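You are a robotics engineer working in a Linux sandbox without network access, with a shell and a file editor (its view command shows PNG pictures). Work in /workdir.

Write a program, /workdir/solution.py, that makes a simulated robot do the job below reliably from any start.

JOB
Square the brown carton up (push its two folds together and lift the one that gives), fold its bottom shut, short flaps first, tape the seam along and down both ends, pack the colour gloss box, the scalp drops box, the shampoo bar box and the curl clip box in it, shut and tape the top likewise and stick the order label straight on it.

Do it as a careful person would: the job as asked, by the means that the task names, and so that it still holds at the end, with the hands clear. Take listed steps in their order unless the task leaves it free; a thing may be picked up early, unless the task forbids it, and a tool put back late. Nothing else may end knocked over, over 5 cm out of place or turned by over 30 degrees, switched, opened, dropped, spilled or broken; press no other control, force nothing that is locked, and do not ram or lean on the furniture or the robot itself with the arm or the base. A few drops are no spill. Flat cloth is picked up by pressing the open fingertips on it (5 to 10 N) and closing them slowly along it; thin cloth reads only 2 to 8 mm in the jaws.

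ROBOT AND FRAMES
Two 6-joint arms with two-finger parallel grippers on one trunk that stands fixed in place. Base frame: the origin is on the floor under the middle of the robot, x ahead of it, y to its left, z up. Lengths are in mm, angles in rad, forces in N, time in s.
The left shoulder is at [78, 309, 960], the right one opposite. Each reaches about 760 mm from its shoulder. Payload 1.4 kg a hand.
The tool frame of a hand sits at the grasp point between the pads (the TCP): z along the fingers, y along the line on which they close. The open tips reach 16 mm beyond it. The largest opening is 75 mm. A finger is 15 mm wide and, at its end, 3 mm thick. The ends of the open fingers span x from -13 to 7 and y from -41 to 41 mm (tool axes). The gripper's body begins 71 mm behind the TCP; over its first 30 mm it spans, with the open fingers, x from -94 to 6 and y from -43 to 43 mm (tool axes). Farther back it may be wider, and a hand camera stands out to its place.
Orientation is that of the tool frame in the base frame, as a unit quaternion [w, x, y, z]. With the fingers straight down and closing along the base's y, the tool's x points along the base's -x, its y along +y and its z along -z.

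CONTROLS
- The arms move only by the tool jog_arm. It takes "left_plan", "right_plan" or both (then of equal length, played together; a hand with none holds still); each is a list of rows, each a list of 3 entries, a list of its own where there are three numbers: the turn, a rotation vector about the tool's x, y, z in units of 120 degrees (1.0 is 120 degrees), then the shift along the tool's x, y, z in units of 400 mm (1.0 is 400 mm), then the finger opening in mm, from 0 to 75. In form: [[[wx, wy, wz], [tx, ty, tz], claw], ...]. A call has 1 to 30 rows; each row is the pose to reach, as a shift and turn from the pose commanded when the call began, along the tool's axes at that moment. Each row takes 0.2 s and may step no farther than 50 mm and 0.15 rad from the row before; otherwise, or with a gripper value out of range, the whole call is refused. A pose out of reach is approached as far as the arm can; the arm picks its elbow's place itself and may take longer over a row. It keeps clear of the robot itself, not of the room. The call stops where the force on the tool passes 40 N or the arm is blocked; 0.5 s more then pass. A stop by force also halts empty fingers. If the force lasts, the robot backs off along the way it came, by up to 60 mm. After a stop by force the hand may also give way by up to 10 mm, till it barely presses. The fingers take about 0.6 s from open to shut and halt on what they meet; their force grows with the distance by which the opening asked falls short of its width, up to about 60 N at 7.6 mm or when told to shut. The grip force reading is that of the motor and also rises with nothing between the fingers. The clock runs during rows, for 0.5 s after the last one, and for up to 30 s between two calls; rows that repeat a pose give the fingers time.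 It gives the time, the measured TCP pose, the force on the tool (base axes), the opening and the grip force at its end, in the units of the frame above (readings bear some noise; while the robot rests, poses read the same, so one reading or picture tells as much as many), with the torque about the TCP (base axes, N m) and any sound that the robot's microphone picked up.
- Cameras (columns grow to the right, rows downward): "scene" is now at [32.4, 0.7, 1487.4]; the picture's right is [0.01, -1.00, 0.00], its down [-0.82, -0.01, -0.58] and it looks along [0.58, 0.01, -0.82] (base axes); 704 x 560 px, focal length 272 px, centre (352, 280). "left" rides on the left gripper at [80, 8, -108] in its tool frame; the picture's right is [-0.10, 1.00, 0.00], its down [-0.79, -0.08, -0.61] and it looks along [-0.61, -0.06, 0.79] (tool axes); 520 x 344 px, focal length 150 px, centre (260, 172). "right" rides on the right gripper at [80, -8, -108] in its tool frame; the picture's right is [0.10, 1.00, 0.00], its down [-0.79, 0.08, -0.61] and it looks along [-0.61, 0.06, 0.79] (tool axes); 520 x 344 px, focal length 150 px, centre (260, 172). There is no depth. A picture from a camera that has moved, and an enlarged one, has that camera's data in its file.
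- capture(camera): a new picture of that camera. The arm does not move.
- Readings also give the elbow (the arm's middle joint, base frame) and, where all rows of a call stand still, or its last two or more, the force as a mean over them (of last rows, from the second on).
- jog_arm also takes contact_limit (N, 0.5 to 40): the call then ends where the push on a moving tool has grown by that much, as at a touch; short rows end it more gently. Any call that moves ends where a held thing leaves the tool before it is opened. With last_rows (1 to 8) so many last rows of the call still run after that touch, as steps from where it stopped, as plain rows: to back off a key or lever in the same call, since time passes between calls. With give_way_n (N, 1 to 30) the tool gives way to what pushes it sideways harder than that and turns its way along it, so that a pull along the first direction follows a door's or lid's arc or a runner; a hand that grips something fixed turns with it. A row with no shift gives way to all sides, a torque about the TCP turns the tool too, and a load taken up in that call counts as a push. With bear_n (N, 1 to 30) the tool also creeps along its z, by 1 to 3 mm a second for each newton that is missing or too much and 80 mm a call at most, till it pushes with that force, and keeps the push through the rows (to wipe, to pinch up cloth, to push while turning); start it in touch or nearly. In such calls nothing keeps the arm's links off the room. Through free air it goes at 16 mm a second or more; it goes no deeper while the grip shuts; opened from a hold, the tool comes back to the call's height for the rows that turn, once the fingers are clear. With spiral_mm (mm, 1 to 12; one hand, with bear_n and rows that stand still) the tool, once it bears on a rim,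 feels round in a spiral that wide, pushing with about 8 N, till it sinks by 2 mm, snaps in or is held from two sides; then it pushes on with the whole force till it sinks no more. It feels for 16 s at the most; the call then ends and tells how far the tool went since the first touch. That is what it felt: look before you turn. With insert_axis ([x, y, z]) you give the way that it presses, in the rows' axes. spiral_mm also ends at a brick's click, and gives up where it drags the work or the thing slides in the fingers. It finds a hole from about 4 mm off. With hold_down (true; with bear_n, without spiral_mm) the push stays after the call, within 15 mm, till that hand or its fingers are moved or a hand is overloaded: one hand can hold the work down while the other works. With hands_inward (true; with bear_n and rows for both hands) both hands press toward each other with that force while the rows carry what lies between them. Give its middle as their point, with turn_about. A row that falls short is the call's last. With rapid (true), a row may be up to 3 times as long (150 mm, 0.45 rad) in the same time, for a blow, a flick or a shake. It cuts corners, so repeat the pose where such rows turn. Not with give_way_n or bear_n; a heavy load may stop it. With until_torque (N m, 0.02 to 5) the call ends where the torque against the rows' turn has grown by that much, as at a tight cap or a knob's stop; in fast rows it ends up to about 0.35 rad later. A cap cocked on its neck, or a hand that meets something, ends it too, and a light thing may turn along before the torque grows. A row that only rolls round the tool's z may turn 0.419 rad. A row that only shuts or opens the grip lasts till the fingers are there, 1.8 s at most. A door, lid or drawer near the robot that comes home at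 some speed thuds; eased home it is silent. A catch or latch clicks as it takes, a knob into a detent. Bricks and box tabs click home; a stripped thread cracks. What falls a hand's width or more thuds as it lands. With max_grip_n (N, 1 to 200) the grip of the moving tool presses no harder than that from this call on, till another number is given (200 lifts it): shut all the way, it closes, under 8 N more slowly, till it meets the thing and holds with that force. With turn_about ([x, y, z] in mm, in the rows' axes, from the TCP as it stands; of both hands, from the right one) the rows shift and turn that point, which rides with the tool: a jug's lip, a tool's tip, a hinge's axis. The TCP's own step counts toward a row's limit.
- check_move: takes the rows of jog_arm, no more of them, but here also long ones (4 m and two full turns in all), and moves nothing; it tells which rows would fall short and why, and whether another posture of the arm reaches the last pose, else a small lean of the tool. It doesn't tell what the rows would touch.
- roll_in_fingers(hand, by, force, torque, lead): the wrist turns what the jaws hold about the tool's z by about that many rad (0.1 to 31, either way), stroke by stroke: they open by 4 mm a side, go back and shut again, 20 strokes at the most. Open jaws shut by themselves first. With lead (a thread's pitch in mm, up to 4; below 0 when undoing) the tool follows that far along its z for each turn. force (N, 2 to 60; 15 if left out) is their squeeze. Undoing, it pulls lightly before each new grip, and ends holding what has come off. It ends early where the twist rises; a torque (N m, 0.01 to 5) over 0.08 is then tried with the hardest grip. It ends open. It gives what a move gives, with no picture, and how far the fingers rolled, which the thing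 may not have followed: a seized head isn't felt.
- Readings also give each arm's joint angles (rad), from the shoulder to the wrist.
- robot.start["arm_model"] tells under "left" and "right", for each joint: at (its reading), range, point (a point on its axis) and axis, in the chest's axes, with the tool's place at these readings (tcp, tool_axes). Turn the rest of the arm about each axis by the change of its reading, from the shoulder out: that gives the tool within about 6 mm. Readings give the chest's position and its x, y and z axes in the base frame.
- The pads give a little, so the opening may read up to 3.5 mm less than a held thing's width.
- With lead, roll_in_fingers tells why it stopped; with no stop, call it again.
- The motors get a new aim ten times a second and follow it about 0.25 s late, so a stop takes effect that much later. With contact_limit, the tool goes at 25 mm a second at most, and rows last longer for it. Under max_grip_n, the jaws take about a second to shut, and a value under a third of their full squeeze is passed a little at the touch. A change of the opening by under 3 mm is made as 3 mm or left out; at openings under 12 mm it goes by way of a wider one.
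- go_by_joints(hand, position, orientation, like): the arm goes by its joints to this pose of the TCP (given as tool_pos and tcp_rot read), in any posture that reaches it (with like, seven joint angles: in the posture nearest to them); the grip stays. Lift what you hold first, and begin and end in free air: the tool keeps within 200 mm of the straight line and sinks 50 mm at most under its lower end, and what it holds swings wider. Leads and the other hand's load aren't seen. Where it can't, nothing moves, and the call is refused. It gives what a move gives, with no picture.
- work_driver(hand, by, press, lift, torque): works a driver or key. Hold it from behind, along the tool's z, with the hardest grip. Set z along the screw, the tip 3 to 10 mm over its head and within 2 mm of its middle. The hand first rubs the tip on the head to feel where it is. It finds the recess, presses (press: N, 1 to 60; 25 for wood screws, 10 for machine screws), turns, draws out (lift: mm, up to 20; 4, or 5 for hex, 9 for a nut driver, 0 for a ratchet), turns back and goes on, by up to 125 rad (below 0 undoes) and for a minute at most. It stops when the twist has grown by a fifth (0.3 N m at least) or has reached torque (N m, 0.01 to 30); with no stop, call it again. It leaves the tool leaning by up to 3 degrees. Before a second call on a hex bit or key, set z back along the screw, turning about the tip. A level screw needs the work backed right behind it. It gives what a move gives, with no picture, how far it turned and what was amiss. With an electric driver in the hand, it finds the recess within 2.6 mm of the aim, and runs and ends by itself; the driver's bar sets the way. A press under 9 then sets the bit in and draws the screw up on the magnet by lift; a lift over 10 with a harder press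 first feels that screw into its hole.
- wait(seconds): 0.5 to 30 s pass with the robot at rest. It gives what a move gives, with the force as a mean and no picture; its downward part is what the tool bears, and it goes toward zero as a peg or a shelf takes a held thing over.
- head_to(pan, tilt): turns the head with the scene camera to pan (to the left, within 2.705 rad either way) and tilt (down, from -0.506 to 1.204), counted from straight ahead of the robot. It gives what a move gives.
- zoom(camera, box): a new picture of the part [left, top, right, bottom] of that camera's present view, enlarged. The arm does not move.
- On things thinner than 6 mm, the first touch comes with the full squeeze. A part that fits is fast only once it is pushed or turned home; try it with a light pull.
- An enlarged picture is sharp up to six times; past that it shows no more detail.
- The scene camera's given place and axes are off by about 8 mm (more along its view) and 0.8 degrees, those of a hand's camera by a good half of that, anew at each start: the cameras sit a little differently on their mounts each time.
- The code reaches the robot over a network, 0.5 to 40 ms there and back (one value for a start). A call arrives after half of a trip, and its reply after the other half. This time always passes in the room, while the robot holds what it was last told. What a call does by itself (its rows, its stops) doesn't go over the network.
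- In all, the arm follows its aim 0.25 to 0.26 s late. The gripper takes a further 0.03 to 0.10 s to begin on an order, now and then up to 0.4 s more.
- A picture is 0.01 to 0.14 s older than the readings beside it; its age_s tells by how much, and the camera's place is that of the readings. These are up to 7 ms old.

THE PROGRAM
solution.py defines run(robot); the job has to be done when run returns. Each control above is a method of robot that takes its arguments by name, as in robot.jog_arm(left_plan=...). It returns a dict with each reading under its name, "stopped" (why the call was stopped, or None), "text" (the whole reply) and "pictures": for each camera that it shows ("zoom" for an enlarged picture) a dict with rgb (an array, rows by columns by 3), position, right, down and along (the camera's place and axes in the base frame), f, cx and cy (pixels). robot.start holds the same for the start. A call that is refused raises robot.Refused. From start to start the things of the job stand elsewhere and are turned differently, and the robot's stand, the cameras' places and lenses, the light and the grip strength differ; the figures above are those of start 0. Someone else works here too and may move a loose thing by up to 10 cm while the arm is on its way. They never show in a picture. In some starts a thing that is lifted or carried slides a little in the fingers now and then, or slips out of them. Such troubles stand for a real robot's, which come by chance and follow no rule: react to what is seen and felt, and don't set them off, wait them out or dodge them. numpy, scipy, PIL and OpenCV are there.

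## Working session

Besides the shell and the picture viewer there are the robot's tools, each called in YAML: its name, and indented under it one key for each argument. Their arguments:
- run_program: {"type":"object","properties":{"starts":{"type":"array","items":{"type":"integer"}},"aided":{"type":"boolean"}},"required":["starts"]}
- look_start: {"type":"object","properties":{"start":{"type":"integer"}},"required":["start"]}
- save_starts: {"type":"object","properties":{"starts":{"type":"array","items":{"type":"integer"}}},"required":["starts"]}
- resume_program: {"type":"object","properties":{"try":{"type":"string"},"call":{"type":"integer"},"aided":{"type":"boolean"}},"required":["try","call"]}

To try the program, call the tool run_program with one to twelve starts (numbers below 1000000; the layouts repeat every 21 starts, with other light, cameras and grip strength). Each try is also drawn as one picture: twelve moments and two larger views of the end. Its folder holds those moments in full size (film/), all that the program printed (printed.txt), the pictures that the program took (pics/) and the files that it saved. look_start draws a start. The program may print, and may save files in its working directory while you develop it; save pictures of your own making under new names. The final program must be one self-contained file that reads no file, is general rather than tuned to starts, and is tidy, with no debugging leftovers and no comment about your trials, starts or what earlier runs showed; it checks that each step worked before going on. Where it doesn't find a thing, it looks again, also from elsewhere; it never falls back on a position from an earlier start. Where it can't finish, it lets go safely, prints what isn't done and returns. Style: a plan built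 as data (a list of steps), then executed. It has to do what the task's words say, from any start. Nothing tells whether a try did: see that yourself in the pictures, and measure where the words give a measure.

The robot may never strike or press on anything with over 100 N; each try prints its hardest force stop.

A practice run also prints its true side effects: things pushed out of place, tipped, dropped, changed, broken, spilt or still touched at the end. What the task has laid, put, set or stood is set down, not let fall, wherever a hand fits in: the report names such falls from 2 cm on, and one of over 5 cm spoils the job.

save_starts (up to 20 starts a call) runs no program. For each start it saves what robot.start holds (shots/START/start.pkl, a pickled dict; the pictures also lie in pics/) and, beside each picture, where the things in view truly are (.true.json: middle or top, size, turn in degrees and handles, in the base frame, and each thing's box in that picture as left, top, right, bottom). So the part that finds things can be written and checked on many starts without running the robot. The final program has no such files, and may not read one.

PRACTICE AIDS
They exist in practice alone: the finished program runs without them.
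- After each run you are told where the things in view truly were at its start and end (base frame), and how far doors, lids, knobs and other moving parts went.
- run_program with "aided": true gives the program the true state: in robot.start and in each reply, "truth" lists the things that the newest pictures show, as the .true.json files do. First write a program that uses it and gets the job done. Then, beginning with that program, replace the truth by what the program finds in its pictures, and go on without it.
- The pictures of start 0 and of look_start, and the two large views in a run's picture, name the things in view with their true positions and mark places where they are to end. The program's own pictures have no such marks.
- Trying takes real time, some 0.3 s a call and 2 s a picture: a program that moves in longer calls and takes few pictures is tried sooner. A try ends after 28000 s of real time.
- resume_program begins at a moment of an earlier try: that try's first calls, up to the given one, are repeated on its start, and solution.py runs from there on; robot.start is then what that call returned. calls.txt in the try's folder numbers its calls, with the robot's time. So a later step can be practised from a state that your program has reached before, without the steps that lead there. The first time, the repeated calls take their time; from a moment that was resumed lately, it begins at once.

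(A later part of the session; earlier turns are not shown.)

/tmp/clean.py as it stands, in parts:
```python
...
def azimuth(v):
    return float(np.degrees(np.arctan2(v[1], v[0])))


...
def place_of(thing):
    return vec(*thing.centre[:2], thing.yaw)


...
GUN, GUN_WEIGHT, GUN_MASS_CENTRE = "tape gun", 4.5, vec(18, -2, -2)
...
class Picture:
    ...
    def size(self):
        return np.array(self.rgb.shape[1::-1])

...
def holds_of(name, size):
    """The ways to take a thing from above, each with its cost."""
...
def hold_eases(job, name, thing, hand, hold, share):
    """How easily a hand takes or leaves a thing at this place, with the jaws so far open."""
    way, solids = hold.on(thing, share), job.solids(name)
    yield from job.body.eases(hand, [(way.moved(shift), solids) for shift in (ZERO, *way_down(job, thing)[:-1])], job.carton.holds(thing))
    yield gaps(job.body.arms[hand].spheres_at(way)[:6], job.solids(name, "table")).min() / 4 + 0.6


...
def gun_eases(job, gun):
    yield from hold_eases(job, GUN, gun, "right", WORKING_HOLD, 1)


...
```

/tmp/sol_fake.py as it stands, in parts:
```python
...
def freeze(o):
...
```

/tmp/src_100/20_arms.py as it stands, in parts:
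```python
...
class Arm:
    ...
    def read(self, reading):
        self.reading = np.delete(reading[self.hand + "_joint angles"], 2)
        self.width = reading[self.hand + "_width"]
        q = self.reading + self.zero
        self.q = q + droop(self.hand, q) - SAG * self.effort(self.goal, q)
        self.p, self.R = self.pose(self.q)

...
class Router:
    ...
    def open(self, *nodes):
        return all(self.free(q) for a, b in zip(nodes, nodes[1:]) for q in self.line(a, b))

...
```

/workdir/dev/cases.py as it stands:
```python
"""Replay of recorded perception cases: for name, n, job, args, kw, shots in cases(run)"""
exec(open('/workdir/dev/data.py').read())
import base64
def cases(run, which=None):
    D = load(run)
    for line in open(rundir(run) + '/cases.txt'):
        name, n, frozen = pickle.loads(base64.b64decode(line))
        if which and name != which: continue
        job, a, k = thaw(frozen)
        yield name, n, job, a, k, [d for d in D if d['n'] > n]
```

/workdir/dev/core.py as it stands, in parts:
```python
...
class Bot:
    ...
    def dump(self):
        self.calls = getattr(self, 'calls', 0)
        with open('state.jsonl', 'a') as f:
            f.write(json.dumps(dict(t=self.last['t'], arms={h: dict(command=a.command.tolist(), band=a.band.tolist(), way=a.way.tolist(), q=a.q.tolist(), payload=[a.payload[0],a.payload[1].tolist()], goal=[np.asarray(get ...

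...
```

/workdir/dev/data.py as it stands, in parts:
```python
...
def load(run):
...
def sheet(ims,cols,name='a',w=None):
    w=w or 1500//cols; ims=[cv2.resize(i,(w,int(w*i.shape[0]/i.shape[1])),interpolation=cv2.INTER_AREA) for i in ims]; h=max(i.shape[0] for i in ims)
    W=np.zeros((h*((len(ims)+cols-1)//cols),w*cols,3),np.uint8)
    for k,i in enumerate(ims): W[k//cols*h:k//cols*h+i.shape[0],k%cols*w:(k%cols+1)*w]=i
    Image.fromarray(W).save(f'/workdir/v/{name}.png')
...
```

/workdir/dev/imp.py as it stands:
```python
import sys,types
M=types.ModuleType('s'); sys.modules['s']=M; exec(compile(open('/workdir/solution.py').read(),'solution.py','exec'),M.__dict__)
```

View /workdir/runs/103_start76/film.png

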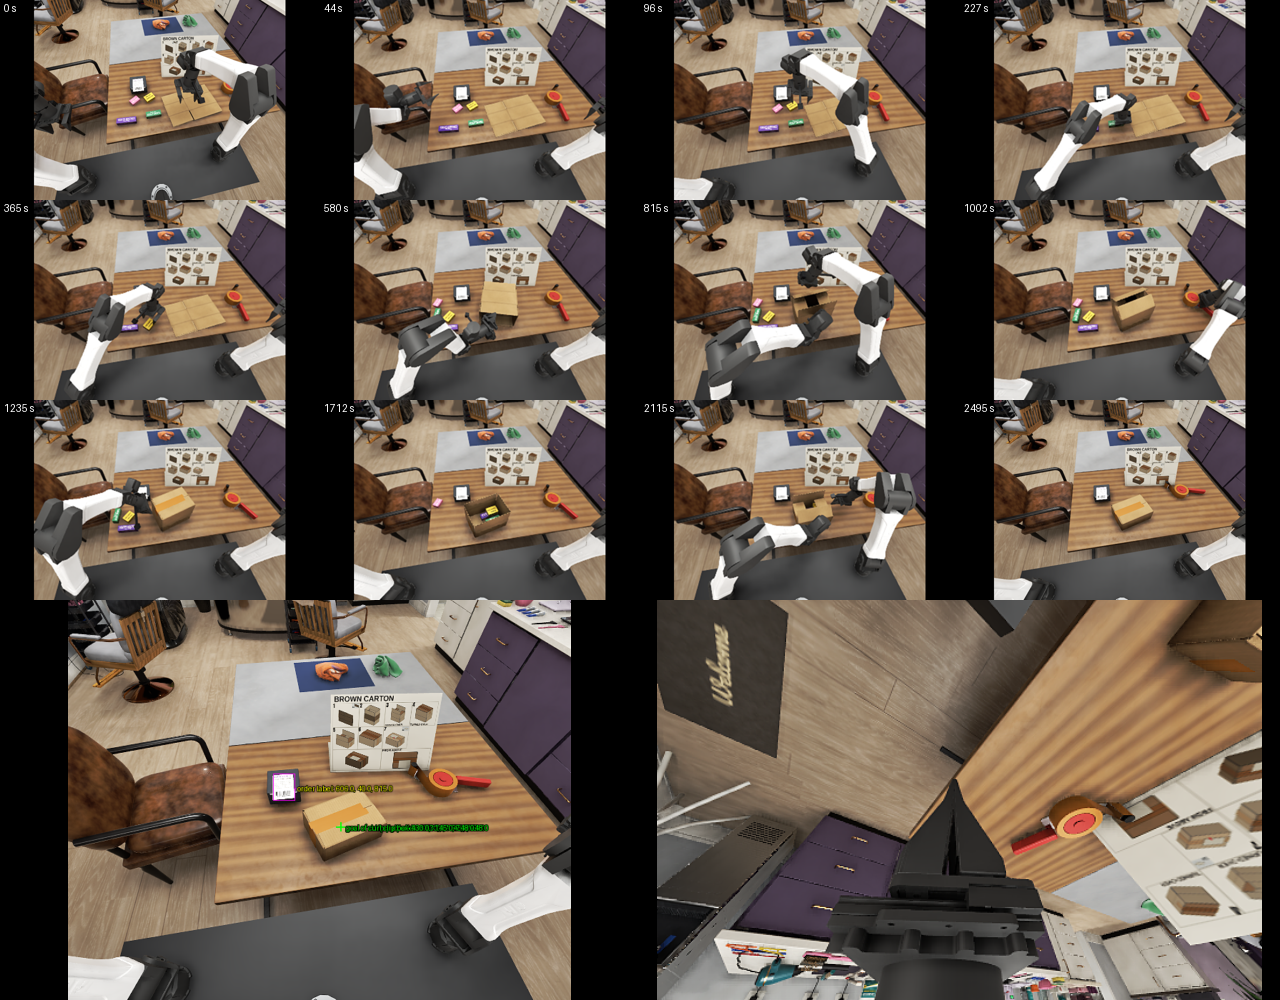

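```bash
cd /workdir; cat > /tmp/t1.py <<'E'
exec(open('/workdir/dev/cases.py').read())
C=[c for c in cases('103_start76','find')]
name,n,job,a,k,sh=C[-1]
print(n,a)
for d in load('103_start76')[-6:]:
    print(d['n'],[ (t['name'],t['centre'],t['yaw'],t['tilt'],t['foot_top_z']) for t in d['truth'] if 'gun' in t['name'] or 'leaf' in t['name']])
for n_,t in job.things.items(): print(n_, t.centre.round(), t.size.round(), round(azimuth(t.axes[:,0])))
gun=job.things[GUN]
print('home',place_of(job.gun_home), 'work', list(np.round(list(gun_eases(job,gun)),2)))
for cost,hold in holds_of(GUN,gun.size):
    print(hold.p, hold.R[:,2].round(2), hold.R[:,1].round(), np.round(list(hold_eases(job,GUN,gun,'right',hold,1)),2))
pickle.dump(freeze(job), open('/tmp/j76.pk','wb')) if 'freeze' in globals() else None
E
python3 /tmp/t1.py | cut -c1-200; sed -n 1,260p src/20_arms.py
```

```text
1326 ('tape gun',)
1304 []
1305 []
1315 []
1316 []
1326 []
1327 []
table [ 577. -316.  728.] [ 700. 1200.   25.] 2
leaflet [ 765. -378.  872.] [193. 420. 265.] -8
order label [594.  40. 815.] [114.  76.   1.] -3
label feeder [620.  38. 778.] [118. 120.  75.] -3
tape gun [ 553. -607.  769.] [307. 125.  58.] 72
home [ 444.7 -640.2   -8.5] work [np.float64(-0.03), np.float64(-0.03), np.float64(1.98), np.float64(2.43), np.float64(31.69)]
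[-50.  -17.5  -4. ] [-0.3 -0.  -0.9] [ 0. -1.  0.] [-0.  -0.   2.4  2.8 27.9]
[-65.  -17.5  -4. ] [-0.3 -0.  -0.9] [ 0. -1.  0.] [-0.  -0.   2.3  2.8 30.8]
[-80.  -17.5  -4. ] [-0.3 -0.  -0.9] [ 0. -1.  0.] [-0.  -0.   2.3  2.8 33.8]
[-50.  -17.5  -4. ] [-0.2 -0.  -1. ] [ 0. -1.  0.] [-0.  -0.   2.3  2.8 28.6]
[-65.  -17.5  -4. ] [-0.2 -0.  -1. ] [ 0. -1.  0.] [-0.  -0.   2.3  2.8 31.4]
[-80.  -17.5  -4. ] [-0.2 -0.  -1. ] [ 0. -1.  0.] [-0.  -0.   2.3  2.8 34.3]
[-65.  -17.5  -4. ] [ 0.  0. -1.] [0. 1. 0.] [-0.  -0.   2.3  2.8 30.4]
[-80.  -17.5  -4. ] [ 0.  0. -1.] [0. 1. 0.] [-0.  -0.   2.3  2.8 33.5]
[-50.  -17.5  -4. ] [ 0.  0. -1.] [ 0. -1. -0.] [-0.  -0.   2.2  2.7 29.3]
[-65.  -17.5  -4. ] [ 0.  0. -1.] [ 0. -1. -0.] [-0.  -0.   2.2  2.7 32. ]
[-80.  -17.5  -4. ] [ 0.  0. -1.] [ 0. -1. -0.] [-0.  -0.   2.2  2.7 34.8]
[-65.  -17.5  -4. ] [ 0.2  0.  -1. ] [0. 1. 0.] [-0.  -0.   2.3  2.8 31.1]
[-80.  -17.5  -4. ] [ 0.2  0.  -1. ] [0. 1. 0.] [-0.  -0.   2.3  2.8 34.1]
[-50.  -17.5  -4. ] [ 0.2  0.  -1. ] [ 0. -1.  0.] [-0.  -0.   2.1  2.6 30.2]
[-65.  -17.5  -4. ] [ 0.2  0.  -1. ] [ 0. -1.  0.] [-0.  -0.   2.1  2.6 32.8]
[-80.  -17.5  -4. ] [ 0.2  0.  -1. ] [ 0. -1.  0.] [-0.  -0.   2.1  2.6 35.4]
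[-50.  -17.5  -4. ] [ 0.3  0.  -0.9] [0. 1. 0.] [-0.  -0.   2.3  2.8 28.8]
[-65.  -17.5  -4. ] [ 0.3  0.  -0.9] [0. 1. 0.] [-0.  -0.   2.3  2.7 31.5]
[-80.  -17.5  -4. ] [ 0.3  0.  -0.9] [0. 1. 0.] [-0.  -0.   2.3  2.7 34.3]
[-50.  -17.5  -4. ] [ 0.3  0.  -0.9] [ 0. -1. -0.] [-0.  -0.   2.   2.4 31.7]
[-65.  -17.5  -4. ] [ 0.3  0.  -0.9] [ 0. -1. -0.] [-0.  -0.   2.   2.4 34. ]
[-80.  -17.5  -4. ] [ 0.3  0.  -0.9] [ 0. -1. -0.] [-0.  -0.   2.   2.4 36.4]
[-50.  -17.5  -4. ] [ 0.5  0.  -0.9] [0. 1. 0.] [-0.  -0.1  2.1  2.7 29.9]
[-65.  -17.5  -4. ] [ 0.5  0.  -0.9] [0. 1. 0.] [-0.1 -0.1  2.1  2.6 32.5]
[-80.  -17.5  -4. ] [ 0.5  0.  -0.9] [0. 1. 0.] [-0.2 -0.2  2.1  2.6 35.1]
[-50.  -17.5  -4. ] [ 0.5  0.  -0.9] [ 0. -1.  0.] [-0.  -0.   1.7  2.2 33.7]
[-65.  -17.5  -4. ] [ 0.5  0.  -0.9] [ 0. -1.  0.] [-0.  -0.1  1.7  2.2 35.8]
[-80.  -17.5  -4. ] [ 0.5  0.  -0.9] [ 0. -1.  0.] [-0.  -0.1  1.7  2.2 37.9]
[-50.  -17.5  -4. ] [ 0.6  0.  -0.8] [0. 1. 0.] [-0.4 -0.4  1.2  2.5 31.9]
[-65.  -17.5  -4. ] [ 0.6  0.  -0.8] [0. 1. 0.] [-0.5 -0.5  1.2  2.5 34.2]
[-80.  -17.5  -4. ] [ 0.6  0.  -0.8] [0. 1. 0.] [-0.5 -0.5  1.2  2.5 36.5]
[-50.  -17.5  -4. ] [ 0.6  0.  -0.8] [ 0. -1. -0.] [-0.  -0.3  1.1  2.  36.4]
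[-65.  -17.5  -4. ] [ 0.6  0.  -0.8] [ 0. -1. -0.] [-0.1 -0.3  1.1  2.  38.2]
[-80.  -17.5  -4. ] [ 0.6  0.  -0.8] [ 0. -1. -0.] [-0.1 -0.4  1.2  2.  40.2]
# ---------------------------------------------------------------- the arms

SIDE = {"left": 1, "right": -1}
OTHER = {"left": "right", "right": "left"}
DOWN = np.diag([-1.0, 1.0, -1.0])
LOW = vec(-2.583, -1.536, 0.30, -1.536, 0.035, -2.059)
HIGH = vec(3.019, 2.059, 3.054, 1.536, 3.107, 2.059)
STIFFNESS = vec(80, 80, 80, 10, 10, 10)
FRICTION = np.radians([0.42, 1.3, 1.3, 1.4, 1.0, 0.7])
SAG = np.radians([0.04, 0.06, 0.06, 0.5, 0.9, 0.9])
UPPER_ARM, FOREARM, FOREARM_RISE = 264.0, np.hypot(245, 60), np.arctan2(60, 245)
STRETCH = 515.0
TIP = 16.0
OPEN = 75.0


def shoulder_of(hand):
    return vec(60, 300 * SIDE[hand], 960)


def inverse(hand, p, R):
    """Joint angles for a tool pose, or for the nearest one to which the arm stretches."""
    s = SIDE[hand]
    z = R[:, 2]
    w = p - 166.3 * z - 44 * R[:, 0] - shoulder_of(hand)
    yaw = np.arctan2(w[1], w[0])
    out, across = vec(np.cos(yaw), np.sin(yaw), 0), vec(-np.sin(yaw), np.cos(yaw), 0)
    pitch = np.arctan2(-z[2], z @ out)
    r, h = np.hypot(w[0], w[1]) - 20 - 74 * np.cos(pitch), w[2] + 74 * np.sin(pitch)
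    r, h = vec(r, h) * min(1, STRETCH / np.hypot(r, h))
    span = np.hypot(r, h)
    shoulder = np.arctan2(r, h) - np.arccos(np.clip((UPPER_ARM**2 + span**2 - FOREARM**2) / (2 * UPPER_ARM * span), -1, 1))
    fore = FOREARM_RISE - np.arctan2(h - UPPER_ARM * np.cos(shoulder), r - UPPER_ARM * np.sin(shoulder))
    elbow = fore - shoulder + np.pi / 2
    x0 = -np.sin(pitch) * out - np.cos(pitch) * EZ
    roll = np.arctan2(-R[:, 1] @ x0, R[:, 0] @ x0)
    return vec(-s * yaw, shoulder, elbow, pitch - fore, np.pi / 2 + s * np.arcsin(np.clip(z @ across, -1, 1)), -s * roll)


def turn_about(axis, angle):
    R, i, j = np.eye(3), (axis + 1) % 3, (axis + 2) % 3
    R[i, i] = R[j, j] = np.cos(angle)
    R[j, i] = np.sin(angle)
    R[i, j] = -R[j, i]
    return R


def chain(hand, q):
    """Tool position and axes, and a point on and the direction of each joint's axis."""
    s = SIDE[hand]
    R0 = turn_about(2, -s * q[0])
    R1 = R0 @ turn_about(1, q[1])
    R2 = R1 @ turn_about(1, q[2] - np.pi / 2)
    R3 = R2 @ turn_about(1, q[3])
    R4 = R3 @ turn_about(2, s * (q[4] - np.pi / 2))
    R5 = R4 @ turn_about(0, -s * q[5])
    base = shoulder_of(hand)
    shoulder = base + 20 * R0[:, 0]
    elbow = shoulder + UPPER_ARM * R1[:, 2]
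    wrist = elbow + R2 @ vec(245, 0, 60)
    hub = wrist + 74 * R3[:, 0]
    tcp = hub + R5 @ vec(166.3, 0, -44)
    axes = np.array([-s * EZ, R0[:, 1], R0[:, 1], R0[:, 1], s * R3[:, 2], -s * R4[:, 0]])
    return tcp, np.column_stack([-R5[:, 2], R5[:, 1], R5[:, 0]]), np.array([base, shoulder, elbow, wrist, hub, hub]), axes


def jacobian(hand, q):
    tcp, _, points, axes = chain(hand, q)
    return np.vstack([np.cross(axes, tcp - points).T / 1000, axes.T])


def droop(hand, q):
    """How far the gears, behind the readings, give way to the arm's own weight."""
    tcp, R, points, axes = chain(hand, q)
    centres = [*(points[1:4] + points[2:5]) / 2, tcp + R @ vec(-40, 0, -110)]
    torque = np.zeros(6)
    for centre, weight, joints in zip(centres, (12.8, 9.8, 4.4, 7.4), (2, 3, 4, 6)):
        torque[:joints] += (axes * np.cross((centre - points) / 1000, -weight * EZ)).sum(1)[:joints]
    return SAG * torque


@dataclass
class Way:
    """A waypoint: TCP position, tool axes, opening, and the force and torque to exert there. None keeps the last."""
    p: np.ndarray = None
    R: np.ndarray = None
    grip: float = None
    force: np.ndarray = None
    torque: np.ndarray = None

    def after(self, last):
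        return replace(last, **{k: v for k, v in vars(self).items() if v is not None})

    def toward(self, other, f):
        R = self.R @ Rotation.from_rotvec(rotvec(self.R.T @ other.R) * f).as_matrix()
        return Way(self.p + f * (other.p - self.p), R, other.grip,
                   self.force + f * (other.force - self.force), self.torque + f * (other.torque - self.torque))

    def moved(self, shift, force=None):
        return replace(self, p=self.p + shift, force=self.force if force is None else force)

    @property
    def tip(self):
        return self.p + TIP * self.R[:, 2]


def tip_at(point, R, grip=0.0, force=ZERO):
    return Way(point - TIP * R[:, 2], R, grip, force, np.cross(TIP * R[:, 2], force) / 1000)


def touching(point, way, R, push=0.0):
    """The shut fingertips' foremost corner on a face, pushing this way into it; a push under 0 is a gap of so many mm."""
    corner = vec(-2.5, 0, 0) + vec(6.5, 3, 0) * np.clip(5 * way @ R, -1, 1)
    return tip_at(point - R @ corner - max(-push, 0) * way, R, force=max(push, 0) * way)


@dataclass
class Load:
    """What a hand holds, in tool axes: its weight, its centre of mass and spheres that wrap it."""
    weight: float = 0.0
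    centre: np.ndarray = field(default_factory=lambda: ZERO)
    spheres: np.ndarray = field(default_factory=lambda: np.empty((0, 4)))


@lru_cache(maxsize=None)
def hand_spheres(hand, grip):
    """Spheres that wrap the fingers (from the tips on), the gripper and its camera, in tool axes."""
    finger = [(-3, 2, 11, 6), (-3, 3, 0, 8), (-5, 5, -15, 10), (-6, 7, -34, 12), (-24, 7, -38, 11), (-8, 11, -56, 15), (-34, 11, -58, 15), (-60, 9, -63, 12)]
    fingers = [(x, s * (grip / 2 + y), z, r) for x, y, z, r in finger for s in (1, -1)]
    body = [(x, y, -88, 22) for x in (-76, -44, -12) for y in (-26, 0, 26)]
    camera = [(80, 8 * SIDE[hand], -108, 20), (52, 4 * SIDE[hand], -112, 14), (22, 0, -112, 16)]
    return np.array(fingers + body + camera, float)


class Arm:
    """One arm's true state, and what its soft joints must be told to get where they should be.

    Apart from what they sag, its true joint angles lie by zero off their readings, and the whole arm by shift off its drawing.
    """

    def __init__(self, hand, reading):
        self.hand, self.zero, self.shift = hand, np.zeros(6), ZERO
        self.sense = np.zeros(6, int)
        self.load = Load()
        self.goal = Way(None, DOWN, OPEN, ZERO, ZERO)
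        self.read(reading)
        self.command = self.reading.copy()
        self.relax()

    def relax(self):
        """Aim at where the tool is, with no push, and forget what was learnt about friction."""
        self.goal = Way(self.p, self.R, self.goal.grip, ZERO, ZERO)
        self.band = np.array([-FRICTION, FRICTION])

    def read(self, reading):
        self.reading = np.delete(reading[self.hand + "_joint angles"], 2)
        self.width = reading[self.hand + "_width"]
        q = self.reading + self.zero
        self.q = q + droop(self.hand, q) - SAG * self.effort(self.goal, q)
        self.p, self.R = self.pose(self.q)

    def pose(self, q):
        p, R = chain(self.hand, q)[:2]
        return p + self.shift, R

    def solve(self, way):
        return inverse(self.hand, way.p - self.shift, way.R)

    def margin(self, way):
        """How far the joint nearest to a limit is from it at this waypoint; 50 mm short of full stretch count as a radian."""
        q = self.solve(way)
        span = (UPPER_ARM + FOREARM) * np.cos((q[2] - FOREARM_RISE) / 2)
        return float(min((q - self.zero - LOW).min(), (HIGH + self.zero - q).min(), (STRETCH - 0.5 - span) / 50))

    @property
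    def tip(self):
        return self.p + TIP * self.R[:, 2]

    @property
    def tool(self):
        return Solid(self.p, self.R, ZERO)

    def spheres(self, q, grip, loaded=True):
        tcp, R, (_, shoulder, elbow, wrist, hub, _), axes = chain(self.hand, q)
        local = np.vstack([hand_spheres(self.hand, round(grip)), (self.load if loaded else Load()).spheres])
        motors = [(*(hub + 41 * R[:, 2]), 36), (*hub, 40)] + [(*(wrist + f * (hub - wrist) + 65 * SIDE[self.hand] * axes[4]), 45) for f in (1.15, 0.55)]
        forearm = [(*(wrist + f * (elbow - wrist)), r) for f, r in ((0, 54), (0.25, 46), (0.5, 48), (0.75, 58), (1, 58))]
        upper_arm = [(*(elbow + f * (shoulder - elbow)), 55) for f in (0.25, 0.5)]
        return np.vstack([np.column_stack([tcp + local[:, :3] @ R.T, local[:, 3]]), motors, forearm, upper_arm]) + np.r_[self.shift, 0]

    def spheres_at(self, way):
        return self.spheres(self.solve(way), way.grip)

    def claims(self, way):
        """Its spheres at this waypoint as it truly stands, but for the fingertips, and as it is told to stand."""
        q = self.solve(way)
        return self.spheres(q, way.grip)[6:], self.spheres(q + self.lead(way, q), way.grip, loaded=False) - np.r_[self.shift, 0]

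    def effort(self, way, q):
        """The joints' torques that bear the load and exert the force wanted."""
        up = self.load.weight * EZ
        return jacobian(self.hand, q).T @ np.r_[way.force + up, way.torque + np.cross(way.R @ self.load.centre / 1000, up)]

    def lead(self, way, q):
        """By how much a command must differ from the true joint angles, were there no friction."""
        return self.effort(way, q) * (1 / STIFFNESS + SAG) - droop(self.hand, q) - self.zero

    def commands(self, ways):
        """Joint commands that lead the waypoints by what friction and force take."""
        at, out = self.q.copy(), []
        for way in ways:
            q = self.solve(way)
            moves = np.abs(q - at) > 0.0015
            self.sense = np.where(moves, np.sign(q - at), self.sense).astype(int)
            at = np.where(moves, q, at)
            friction = np.where(self.sense > 0, self.band[1], np.where(self.sense < 0, self.band[0], 0))
            out.append(np.clip(at + friction + self.lead(way, q), LOW + 0.015, HIGH - 0.015))
        return out

    def learn(self, before):
        """After a move through free air: take the lag of each joint that slid as its friction."""
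        lag = self.command - self.q - self.lead(self.goal, self.q)
        short = (self.solve(self.goal) - self.q) * self.sense > 0
        for j, sense in enumerate(self.sense):
            if sense and (short[j] or abs(self.q[j] - before[j]) > 0.003):
                self.band[int(sense > 0), j] = sense * np.clip(sense * lag[j], 0, 2.2 * FRICTION[j])

    def miss(self):
        return norm(self.p - self.goal.p), np.degrees(norm(rotvec(self.R.T @ self.goal.R)))


def apart(a, b):
    """The gap between two sets of spheres."""
    return float((np.linalg.norm(a[:, None, :3] - b[None, :, :3], axis=2) - a[:, None, 3] - b[None, :, 3]).min())


def leeway(one, other):
    """The gap between two arms' claims. The robot refuses commands that would bring the links of one, its last spheres, near the other."""
    return min(apart(one[0], other[0]), apart(one[1][-11:], other[1]), apart(one[1], other[1][-11:]))


class Router:
    """Finds a way through free air for one arm, in joint space."""
    STRIDE = 0.06
    ROOM = vec(0.15, 0.15, 0.45, 0.12, 0.25, 0.12)

    def __init__(self, arm, goal, solids, other=None):
        self.arm, self.solids, self.other = arm, solids, other
        self.clear = 28.0
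        self.grips = {arm.goal.grip, goal.grip}
        self.start, self.end = arm.solve(arm.goal), arm.solve(goal)
        self.ends = [(s[:, :3], self.gaps(s)) for s in map(self.spheres, (self.start, self.end))]

    def spheres(self, q):
        return np.vstack([self.arm.spheres(q, grip) for grip in self.grips])

    def gaps(self, spheres):
        gap = gaps(spheres, self.solids)
        if self.other is not None:
            between = np.linalg.norm(spheres[:, None, :3] - self.other[None, :, :3], axis=2) - self.other[None, :, 3]
```

```bash
cd /workdir; cat > /tmp/t1.py <<'E'
exec(open('/workdir/dev/data.py').read())
import re
ims=[]
for run,n in (('103_start76',1291),('103_start70',461),('103_start75',550),('103_start73',1550)):
    D=[d for d in load(run) if d['n']>n]
    k=0
    for d in D[:6]:
        g=[(t['name'],t['centre'],t['yaw'],t['tilt'],t['foot_top_z']) for t in d['truth'] if 'gun' in t['name']]
        print(run,d['n'],d['name'],g)
    ims+= [d['shot']['rgb'] for d in D[:3]]
sheet(ims,3,w=480)
E
python3 /tmp/t1.py | cut -c1-200; for s in 70:461 75:550 73:1550 76:1291; do grep -B3 -A8 "STOP ${s#*:}" runs/103_start${s%:*}/out.txt | grep -v "??\|TRUE\|seen" | cut -c1-150; echo; done; grep -l "held thing left" runs/*/out.txt | wc -l
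```

```text
103_start76 1304 1372_zoom []
103_start76 1305 1373_zoom []
103_start76 1315 1384_zoom []
103_start76 1316 1385_zoom []
103_start76 1326 1395_zoom []
103_start76 1327 1396_zoom []
103_start70 471 521_zoom [('red tape gun', [469.0, -520.0, 769.0], 16.0, 0, [740.0, 798.0])]
103_start70 475 525_zoom [('red tape gun', [469.0, -520.0, 769.0], 16.0, 0, [740.0, 798.0])]
103_start70 476 526_zoom [('red tape gun', [469.0, -520.0, 769.0], 16.0, 0, [740.0, 798.0])]
103_start70 482 532_zoom [('red tape gun', [469.0, -520.0, 769.0], 16.0, 0, [740.0, 798.0])]
103_start70 504 555_zoom [('red tape gun', [460.0, -517.0, 769.0], 41.0, 0, [740.0, 798.0])]
103_start70 510 561_zoom [('red tape gun', [460.0, -517.0, 769.0], 41.0, 0, [740.0, 798.0])]
103_start75 563 616_zoom [('red tape gun', [480.0, -553.0, 769.0], 42.0, 0, [740.0, 798.0])]
103_start75 564 617_zoom [('red tape gun', [480.0, -553.0, 769.0], 42.0, 0, [740.0, 798.0])]
103_start75 570 623_zoom [('red tape gun', [480.0, -553.0, 769.0], 42.0, 0, [740.0, 798.0])]
103_start75 582 635_zoom [('red tape gun', [481.0, -555.0, 827.0], 42.0, 1, [798.0, 857.0])]
103_start75 587 641_right [('red tape gun', [512.0, -415.0, 949.0], 103.0, 91, [787.0, 1110.0])]
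103_start75 611 665_right [('red tape gun', [480.0, -551.0, 826.0], 41.0, 1, [796.0, 857.0])]
103_start73 1560 1632_zoom [('red tape gun', [542.0, -581.0, 769.0], 32.0, 0, [740.0, 798.0])]
103_start73 1566 1638_zoom [('red tape gun', [542.0, -581.0, 769.0], 32.0, 0, [740.0, 798.0])]
103_start73 1588 1660_zoom [('red tape gun', [577.0, -614.0, 769.0], 7.0, 0, [740.0, 798.0])]
   confirm [ 464.6 -520.2   11.5   -1.4] 0.82
  down #459 t=961.4 r tip=[ 425.2 -547.2  748.2] e=[ 0.8 -0.9 -0.3] re=[-0.  -0.  -0.1] w=65.9
  shut #460 t=963.9 r tip=[ 426.4 -546.9  749.6] e=[ 1.9 -0.6  1. ] re=[-0.2 -0.2  0.1] w=21.9
  STOP 461 stopped in row 6 (right hand): the held thing left the tool; the commanded pose is now the measured one
MISHAP tape1 a hand has run into something or lost its hold # 461
   confirm [ 462.8 -522.1   14.9] 0.91
carry tape gun right [-50.  -17.5  -4. ] [0.34, 0.0, -0.94] [ 462.8 -522.1   14.9] -> [ 462.8 -522.1   40. ]
   confirm [ 469.9 -520.8   15.9   -1.5] 0.81

  shut #548 t=1109.1 l tip=[385.7 -51.6 915. ] e=[-17.7  20.3   1.1] re=[4.2 5.  1.7] w=39.9
  STOP 550 stopped in row 5 (right hand): the held thing left the tool; the commanded pose is now the measured one
MISHAP tape2 a hand has run into something or lost its hold # 550
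   confirm [ 506.8 -515.4   44.4] 0.32
   confirm [ 474.1 -554.9   41. ] 0.86
   confirm [ 478.7 -556.    41.7    4. ] 0.98
  down #573 t=1145.7 r tip=[ 457.9 -597.9  753.8] e=[ 0.8  0.8 -0.2] re=[-0.1  0.   0.2] w=65.7
  shut #574 t=1148.2 r tip=[ 455.3 -597.8  751.1] e=[-1.7  0.8 -2.9] re=[ 0.4  0.4 -0.1] w=21.8

  down #1548 t=2870.9 r tip=[ 517.7 -635.2  753.6] e=[-0.5 -1.4 -0.2] re=[-0.   0.3 -0.2] w=66.1
  shut #1549 t=2873.4 r tip=[ 517.7 -634.6  753.8] e=[-0.5 -0.8 -0. ] re=[-0.  0.  0.] w=21.8
  STOP 1550 stopped in row 7 (right hand): the held thing left the tool; the commanded pose is now the measured one
MISHAP gunback a hand has run into something or lost its hold # 1550
   confirm [ 533.8 -590.    31.3] 0.85
carry tape gun right [-50.  -17.5  -4. ] [0.5, 0.0, -0.87] [ 533.8 -590.    31.3] -> [ 581.1 -629.5    6.4]
   confirm [ 545.  -593.5   31.6   -0.6] 0.79
  down #1570 t=2900.5 r tip=[ 519.2 -630.9  750.1] e=[ 0.8 -0.5 -0.4] re=[-0.2 -0.1  0. ] w=66.1
  shut #1571 t=2903.0 r tip=[ 518.1 -629.5  749.3] e=[-0.2  0.9 -1.2] re=[0.1 0.1 0. ] w=21.8
  lift #1572 t=2904.9 r tip=[ 516.5 -624.2  789.9] e=[ -1.6   5.8 -15.6] re=[1.4 1.2 0.2] w=21.8
  lower #1579 t=2913.2 r tip=[ 541.1 -649.6  803.9] e=[-0.4  1.  -1. ] re=[0.2 0.2 0.1] w=21.8

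  shut #1289 t=2442.8 l tip=[394.7 -64.5 842. ] e=[-7.4  9.   1.8] re=[ 2.   1.6 -0.3] w=39.8
  STOP 1291 stopped in row 13 (right hand): the held thing left the tool; the commanded pose is now the measured one
MISHAP tape4 a hand has run into something or lost its hold # 1291
   confirm [ 497.2 -508.9   76.2] 0.13
   confirm [ 552.8 -606.6   71.7] 0.83
MISHAP tape4 no way to turn the tape gun # 1305

16
```

View /workdir/v/a.png

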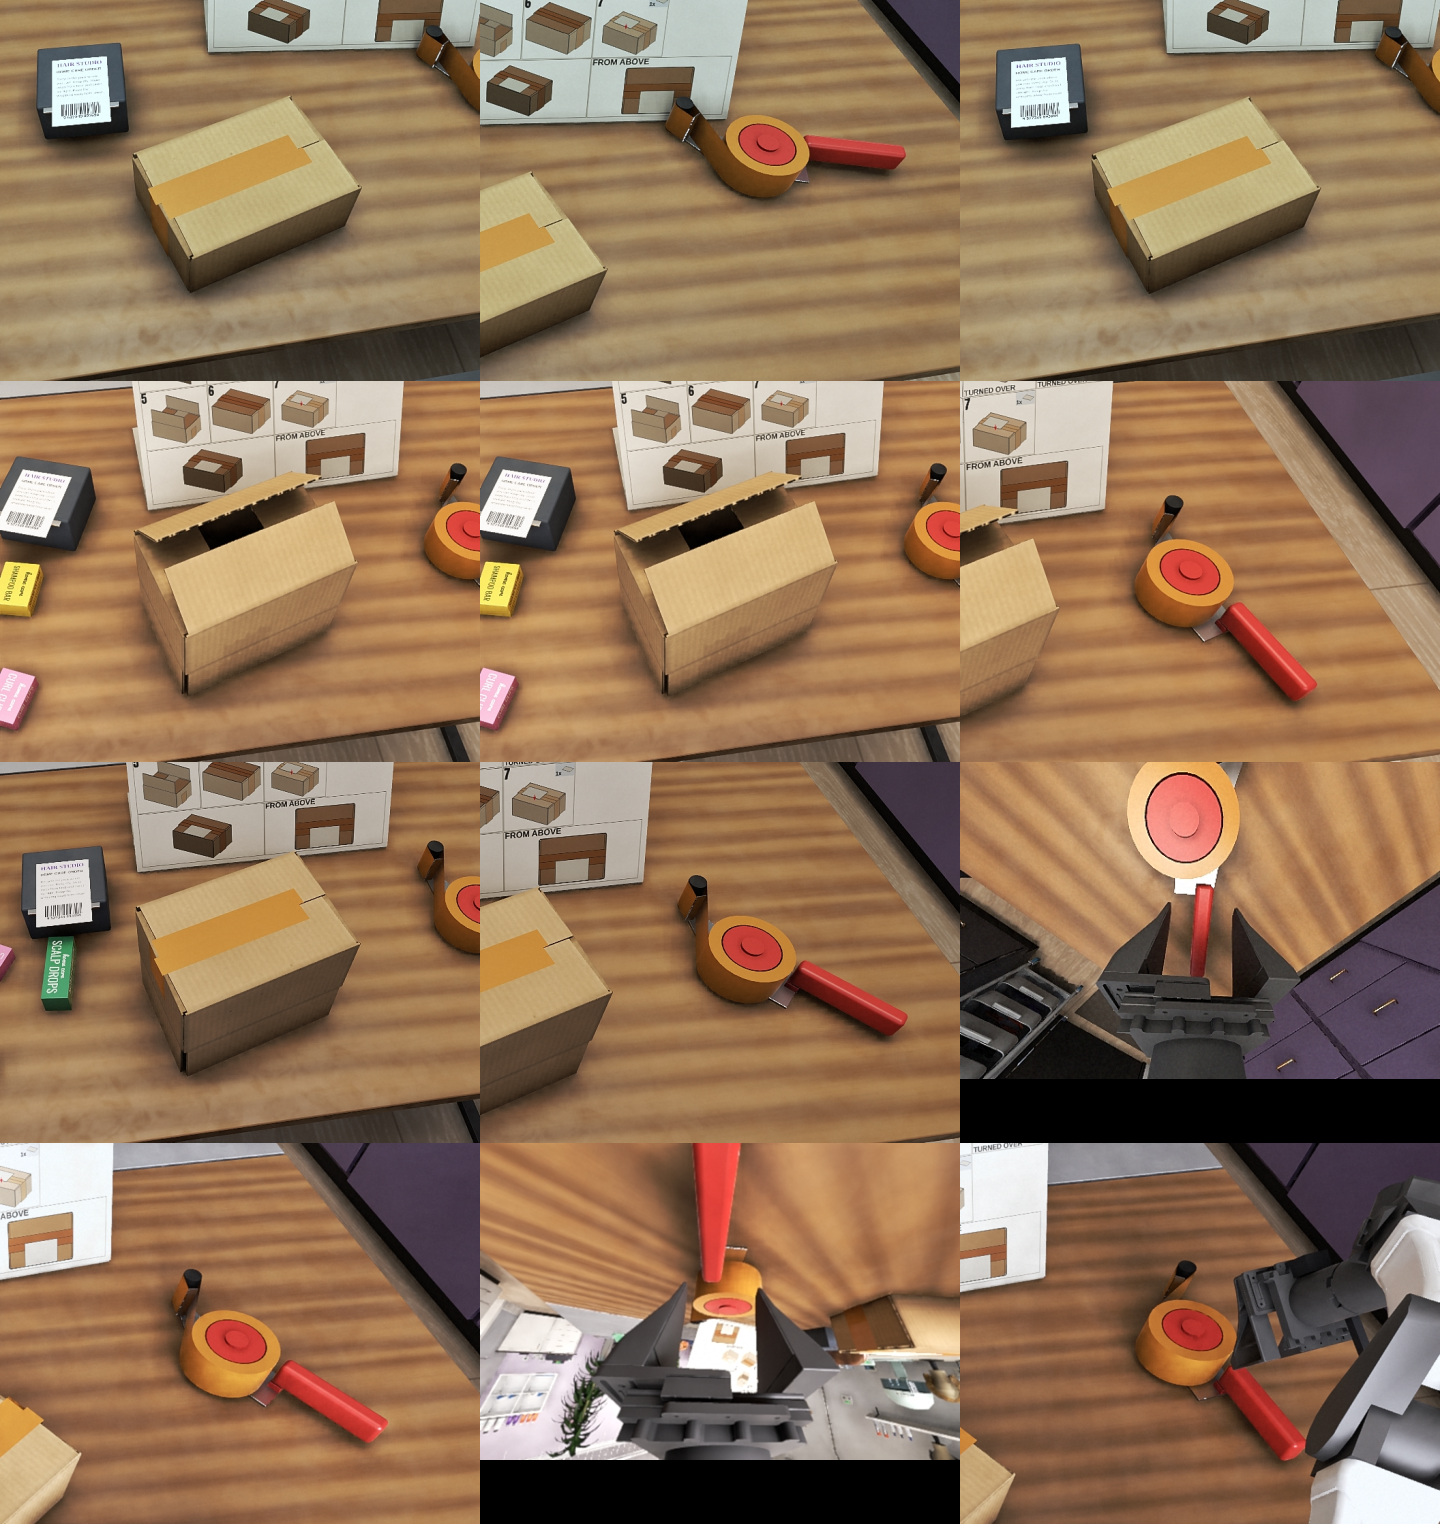

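```bash
cd /workdir; for f in $(grep -l "held thing left" runs/*/out.txt); do grep -n "held thing left" $f | while IFS=: read n rest; do echo "$(dirname $f | xargs basename) $(echo $rest | cut -c1-32) | $(head -n $n $f | grep ' shut #.*w=2[0-9]\| shut #.*w=[345][0-9]\.[0-9]$' | grep -v 'w=39\|w=40' | tail -1 | sed 's/ e=.*w=/ w=/' | tr -s ' ') | $(tail -n +$n $f | grep -m2 confirm | tr -s ' ' | tr '\n' ' ')"; done; done | cut -c1-220; sed -n 260,490p src/20_arms.py
```

```text
046_start12 STOP 113 stopped in row 10 (righ |  shut #111 t=203.2 r tip=[ 425.6 -563.3 750.1] w=21.8 | 
075_start12 STOP 330 stopped in row 6 (right |  shut #329 t=664.4 r tip=[ 424.5 -562.8 751. ] w=21.9 | 
077_start12 STOP 559 stopped in row 7 (right |  shut #549 t=1122.0 r tip=[ 428. -566.6 753.5] w=21.8 | 
079_start12 STOP 1072 stopped in row 11 (rig |  shut #1044 t=2033.9 r tip=[ 427.5 -567.7 754.9] w=21.8 |  confirm [ 476.1 -466.5 43.9] 0.21  confirm [ 540.3 -514.9 94.4] 0.8 
089_start25 STOP 1458 stopped in row 7 (righ |  shut #1457 t=2976.1 r tip=[ 462.9 -611.1 752.4] w=21.8 |  confirm [ 508.2 -570.7 42. ] 0.43  confirm [ 493.1 -586.2 41.3] 0.84 
089_start26 STOP 590 stopped in row 17 (righ |  shut #559 t=1114.2 r tip=[ 492.5 -619.1 749.8] w=21.8 |  confirm [406.9 146.5 24.7] 1.43  confirm [406.3 146.4 24.9 2.6] 1.52 
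090_start37 STOP 176 stopped in row 6 (left  |  shut #175 t=316.6 l tip=[496.2 4.7 748.7] w=44.2 |  confirm [430.8 140.3 78.4] 0.8  confirm [516.4 259. 64.5] 0.81 
090_start38 STOP 241 stopped in row 3 (left  |  shut #146 t=268.6 l tip=[482. 118.6 749.5] w=44.4 | 
090_start38 STOP 242 stopped (left hand): th |  shut #146 t=268.6 l tip=[482. 118.6 749.5] w=44.4 | 
100_start61 STOP 1022 stopped in row 7 (righ |  shut #1021 t=1963.7 r tip=[ 462.8 -661.5 750.4] w=21.9 |  confirm [ 488.7 -617.6 27.6] 0.83  confirm [ 493.5 -617.9 27.8 -2.9] 0.92 
100_start67 STOP 749 stopped in row 6 (left  |  shut #748 t=1507.0 l tip=[373.5 102.1 760. ] w=35.5 |  confirm [378.6 143.5 -1.8] 0.7  confirm [377.6 117.6 -2.1] 1.09 
100_start67 STOP 848 stopped in row 7 (left  |  shut #847 t=1662.5 l tip=[493.6 304.6 751.3] w=49.2 |  confirm [489.7 304.7 96.2] 0.99  confirm [491.4 302.3 96.2 -1.3] 1.09 
100_start68 STOP 172 stopped in row 6 (left  |  shut #171 t=308.5 l tip=[528. -46.5 747.8] w=44.4 |  confirm [404.9 139.4 24.7] 0.26  confirm [395.4 86.9 24. ] 1.24 
100_start68 STOP 1202 stopped in row 7 (righ |  shut #1201 t=2281.5 r tip=[ 459.2 -622. 750. ] w=21.8 |  confirm [ 500.7 -589.8 29.6] 0.44  confirm [ 485.9 -602. 27.4] 0.86 
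103_start70 STOP 461 stopped in row 6 (right |  shut #460 t=963.9 r tip=[ 426.4 -546.9 749.6] w=21.9 |  confirm [ 462.8 -522.1 14.9] 0.91  confirm [ 469.9 -520.8 15.9 -1.5] 0.81 
103_start73 STOP 1550 stopped in row 7 (righ |  shut #1549 t=2873.4 r tip=[ 517.7 -634.6 753.8] w=21.8 |  confirm [ 533.8 -590. 31.3] 0.85  confirm [ 545. -593.5 31.6 -0.6] 0.79 
103_start75 STOP 550 stopped in row 5 (right |  shut #542 t=1094.3 r tip=[ 435.2 -576.6 753.7] w=21.8 |  confirm [ 506.8 -515.4 44.4] 0.32  confirm [ 474.1 -554.9 41. ] 0.86 
103_start76 STOP 851 stopped in row 6 (left  |  shut #850 t=1637.6 l tip=[453.3 134.5 752.5] w=49.4 |  confirm [ 460.3 132.7 -132.2] 1.06  confirm [ 458. 129.1 -132.2 -1.9] 1.08 
103_start76 STOP 1291 stopped in row 13 (rig |  shut #1282 t=2426.4 r tip=[ 404.3 -675.7 751.2] w=21.8 |  confirm [ 497.2 -508.9 76.2] 0.13  confirm [ 552.8 -606.6 71.7] 0.83 
103_start78 STOP 712 stopped in row 6 (left  |  shut #711 t=1389.0 l tip=[500.7 111.7 758.8] w=35.5 |  confirm [496.7 118.8 44.9] 0.96  confirm [492.7 113.7 47.2 -7.9] 0.35 
            between = np.linalg.norm(spheres[:, None, :3] - self.other[None, :, :3], axis=2) - self.other[None, :, 3]
            gap = np.minimum(gap, between.min(1) - spheres[:, 3] - 15)
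        return gap

    def free(self, q):
        """Clear of everything; near either end of the way, by as little as the end itself is."""
        spheres = self.spheres(q)
        need = np.min([gap - 4 + 0.15 * np.linalg.norm(spheres[:, :3] - at, axis=1) for at, gap in self.ends], 0)
        return bool((self.gaps(spheres) >= np.minimum(need, self.clear)).all())

    def within(self, q):
        """Well off the joints' limits and off full stretch."""
        return np.clip(q, LOW + self.arm.zero + self.ROOM, HIGH + self.arm.zero - self.ROOM * vec(1, 1, 0.3, 1, 1, 1))

    def line(self, a, b):
        n = int(np.abs(b - a).max() / self.STRIDE) + 1
        return [a + (b - a) * k / n for k in range(1, n + 1)]

    def open(self, *nodes):
        return all(self.free(q) for a, b in zip(nodes, nodes[1:]) for q in self.line(a, b))

    def retreats(self, q):
        """Postures that lie a clear stretch up or back from this one."""
        p, R = self.arm.pose(q)
        shifts = [d * r for r in (50, 110, 180) for d in (EZ, -R[:, 2], unit(EZ - R[:, 2]))]
        postures = (self.within(self.arm.solve(Way(p + shift, R))) for shift in shifts)
        return [q] + [r for r in postures if self.open(q, r)]

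    def nodes(self):
        if self.open(self.start, self.end):
            return [self.start, self.end]
        firsts, lasts = self.retreats(self.start), self.retreats(self.end)

        def length(vias):
            return np.abs(np.diff([self.start, *vias, self.end], axis=0)).max(1).sum()

        for vias in sorted(product(firsts, lasts), key=length)[:40]:
            if self.open(*vias):
                return [self.start, *vias, self.end]
        rng = np.random.default_rng(0)
        for spread in np.linspace(0.2, 1.0, 250):
            a, b = firsts[rng.integers(len(firsts))], lasts[rng.integers(len(lasts))]
            via = self.within(a + rng.random() * (b - a) + spread * rng.normal(size=6) * vec(0.7, 0.6, 0.6, 0.8, 0.6, 0.4))
            if self.free(via) and self.open(a, via, b):
                return [self.start, a, via, b, self.end]
        return None

    def path(self):
        nodes = self.nodes()
        if nodes is None:
            self.clear = 10.0
            nodes = self.nodes()
        return nodes and [q for a, b in zip(nodes, nodes[1:]) if norm(b - a) > 1e-6 for q in self.line(a, b)] + [self.end]


class Body:
    """Moves the two arms."""

    def __init__(self, robot):
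        self.robot = robot
        self.last = robot.start
        self.arms = {hand: Arm(hand, self.last) for hand in SIDE}
        self.left, self.right = self.arms["left"], self.arms["right"]

    def take(self, reply):
        self.last = reply
        for arm in self.arms.values():
            arm.read(reply)
        return reply

    def spheres(self):
        return np.vstack([arm.spheres(arm.q, arm.width, loaded=False) for arm in self.arms.values()])

    def wait(self, seconds):
        self.take(self.robot.wait(seconds=seconds))

    def play(self, rows, **options):
        """Send joint commands with openings, cut up to suit the limits of a row and of a call."""
        def told(h, q):
            return chain(h, q)[:2]

        poses = {h: [told(h, self.arms[h].command) + (None, self.arms[h].command)] for h in rows}
        for row in zip(*rows.values()):
            parts = 1
            for h, (q, _) in zip(rows, row):
                (p, R), (p0, R0) = told(h, q), poses[h][-1][:2]
                parts = max(parts, int(norm(p - p0) / 46) + 1, int(norm(rotvec(R0.T @ R)) / 0.14) + 1)
            for h, (q, grip) in zip(rows, row):
                poses[h] += [told(h, part) + (grip, part) for part in np.linspace(poses[h][-1][3], q, parts + 1)[1:]]
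        done, total = 0, len(poses[next(iter(rows))]) - 1
        while done < total:
            end = done + 1
            while end < min(done + 30, total) and all(np.trace(ps[done][1].T @ ps[end + 1][1]) > -0.5 for ps in poses.values()):
                end += 1
            plans = {}
            for h, ps in poses.items():
                p0, R0 = ps[done][:2]
                plans[h + "_plan"] = [[(rotvec(R0.T @ R) / np.radians(120)).tolist(), (R0.T @ (p - p0) / 400).tolist(), float(grip)]
                                      for p, R, grip, _ in ps[done + 1:end + 1]]
            reply = self.take(self.robot.jog_arm(**plans, **options))
            cut_short = reply["stopped"] or "out of reach" in reply["text"]
            for h, ps in poses.items():
                self.arms[h].command = self.arms[h].reading.copy() if cut_short else ps[end][3]
            if cut_short:
                raise Failed("a hand has run into something or lost its hold") if reply["stopped"] else Crowded("the arms are in each other's way")
            done = end

    def move(self, left=None, right=None, step=35, turn=7, hold=0, exact=0, **options):
        """Straight from waypoint to waypoint, by at most step and turn a row; with exact, set right at the end so many times."""
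        paths = {}
        for h, ways in (("left", left), ("right", right)):
            if ways is not None:
                paths[h] = [self.arms[h].goal]
                for way in ways if isinstance(ways, list) else [ways]:
                    paths[h].append(way.after(paths[h][-1]))
        fine = {h: [] for h in paths}
        for i in range(1, max(map(len, paths.values()))):
            legs = {h: (path[min(i - 1, len(path) - 1)], path[min(i, len(path) - 1)]) for h, path in paths.items()}
            n = max(int(max(norm(b.p - a.p) / step, np.degrees(norm(rotvec(a.R.T @ b.R))) / turn, norm(b.force - a.force) / 3) - 1e-6) + 1
                    for a, b in legs.values())
            for h, (a, b) in legs.items():
                fine[h] += [a.toward(b, k / n) for k in range(1, n + 1)]
        for _ in range(exact + 1):
            before, rows = {h: self.arms[h].q.copy() for h in fine}, {}
            for h, ways in fine.items():
                ways = ways + ways[-1:] * max(hold, 2 if exact else 0)
                rows[h] = list(zip(self.arms[h].commands(ways), (way.grip for way in ways)))
                self.arms[h].goal = ways[-1]
            self.play(rows, **options)
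            for h in fine:
                if exact and self.arms[h].miss()[0] < 20 and self.arms[h].margin(self.arms[h].goal) > 0.02:
                    self.arms[h].learn(before[h])
            if all(off < 1.5 and turned < 0.7 for off, turned in (self.arms[h].miss() for h in fine)):
                break
            fine = {h: ways[-1:] for h, ways in fine.items()}

    def back_off(self, hand, solids):
        """Up and away from the work, whichever way that the robot allows keeps the hand clearest of it and of the other arm."""
        arm, other = self.arms[hand], self.arms[OTHER[hand]]
        beside, told = other.claims(other.goal), chain(hand, arm.command)[1]

        def room(shift):
            ways = [arm.goal.moved(f * shift) for f in (0.15, 0.3, 0.5, 0.75, 1)]
            return sum(np.minimum(gaps(arm.spheres_at(way), solids), 10).sum() + min(leeway(arm.claims(way), beside), 45)
                       + 200 * min(arm.margin(way) - 0.05, 0) for way in ways) + shift[2] / 10

        if gaps(arm.spheres_at(arm.goal), solids).min() < 20 or leeway(arm.claims(arm.goal), beside) < 40:
            shifts = [70 * way for way in map(unit, grid((-2, 3, 1), (-2, 3, 1), (1, 4, 2))) if way @ arm.R[:, 2] < 0.25]
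            for shift in sorted(shifts, key=room, reverse=True):
                if "would meet" not in self.robot.check_move(**{hand + "_plan": [[[0, 0, 0], (shift @ told / 400).tolist(), arm.goal.grip]]})["text"]:
                    return self.move(**{hand: arm.goal.moved(shift)}, step=12)

    def follow(self, paths, goals, exact):
        """Along paths in joint space, all ending together."""
        n = max(len(path) for path in paths.values()) * 2 // 3 + 1
        ways = {}
        for h, path in paths.items():
            ways[h] = [Way(*self.arms[h].pose(path[int(np.ceil(len(path) * k / n)) - 1]), goals[h].grip if 3 * k > n else None, ZERO, ZERO)
                       for k in range(1, n)] + [goals[h]]
        self.move(**ways, step=46, turn=8)
        for h in paths:
            self.remind(h)
        if any(self.arms[h].miss()[0] > 45 for h in paths):
            raise Failed("an arm was held up on its way")
        if exact:
            self.move(**{h: Way() for h in paths}, exact=exact)

    def remind(self, hand):
        """Give the arm its command as a whole, since rows only tell it how far to go on."""
        q = self.arms[hand].command
        p, R = chain(hand, q)[:2]
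        with suppress(self.robot.Refused):
            self.take(self.robot.go_by_joints(hand=hand, position=p.tolist(), like=np.insert(q, 2, 0).tolist(),
                                              orientation=np.roll(Rotation.from_matrix(R).as_quat(), 1).tolist()))

    def halt(self, hand):
        """Stay where the hand is, and stop pushing."""
        arm = self.arms[hand]
        arm.command = arm.reading.copy()
        self.remind(hand)
        arm.relax()

    def routes(self, solids, goals):
        """The legs that take the hands to their goals, each a path for one hand or, where they stay well apart, for both."""
        if len(goals) == 2:
            paths = {h: Router(self.arms[h], goals[h], solids).path() for h in goals}
            if all(paths.values()) and all(apart(*(self.arms[h].spheres(path[int(f * (len(path) - 1))], goals[h].grip) for h, path in paths.items())) > 70
                                           for f in np.linspace(0, 1, 25)):
                return [paths]
        for order in (list(goals), list(goals)[::-1])[:len(goals)]:
            there, legs = {h: arm.spheres_at(arm.goal) for h, arm in self.arms.items()}, []
            for h in order:
                legs.append({h: Router(self.arms[h], goals[h], solids, there[OTHER[h]]).path()})
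                there[h] = self.arms[h].spheres_at(goals[h])
            if all(path for leg in legs for path in leg.values()):
                return legs
        raise Crowded("no free way for the arm")

    def travel(self, solids, exact=0, **goals):
        """Through free air, round the solids and round each other; hands that are hemmed in back off first."""
        goals = {h: way.after(replace(self.arms[h].goal, force=ZERO, torque=ZERO)) for h, way in goals.items()}
        for last_try in (False, False, True):
            try:
                for paths in self.routes(solids, goals):
                    self.follow(paths, goals, exact)
                return
            except Crowded:
                if last_try:
                    raise
            for hand in goals:
                self.halt(hand)
            for hand in goals:
                with suppress(Crowded):
                    self.back_off(hand, solids)

    def eases(self, hand, stations, snug=False):
        """How comfortably the arm takes these waypoints, each among its solids: 1 with room to spare, 0 at a limit or in touch.

        The fingertips may touch, and the rest of the fingers needs less room than the hand; in a snug place, hardly any.
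        """
        arm = self.arms[hand]
        for way, _ in stations:
            yield arm.margin(way) / 0.3
        for way, solids in stations:
            gap = gaps(arm.spheres(arm.solve(way), way.grip, loaded=False), solids)
            yield min(gap[6:16].min() / 12 + 0.8 * snug, gap[16:].min() / 25)
```

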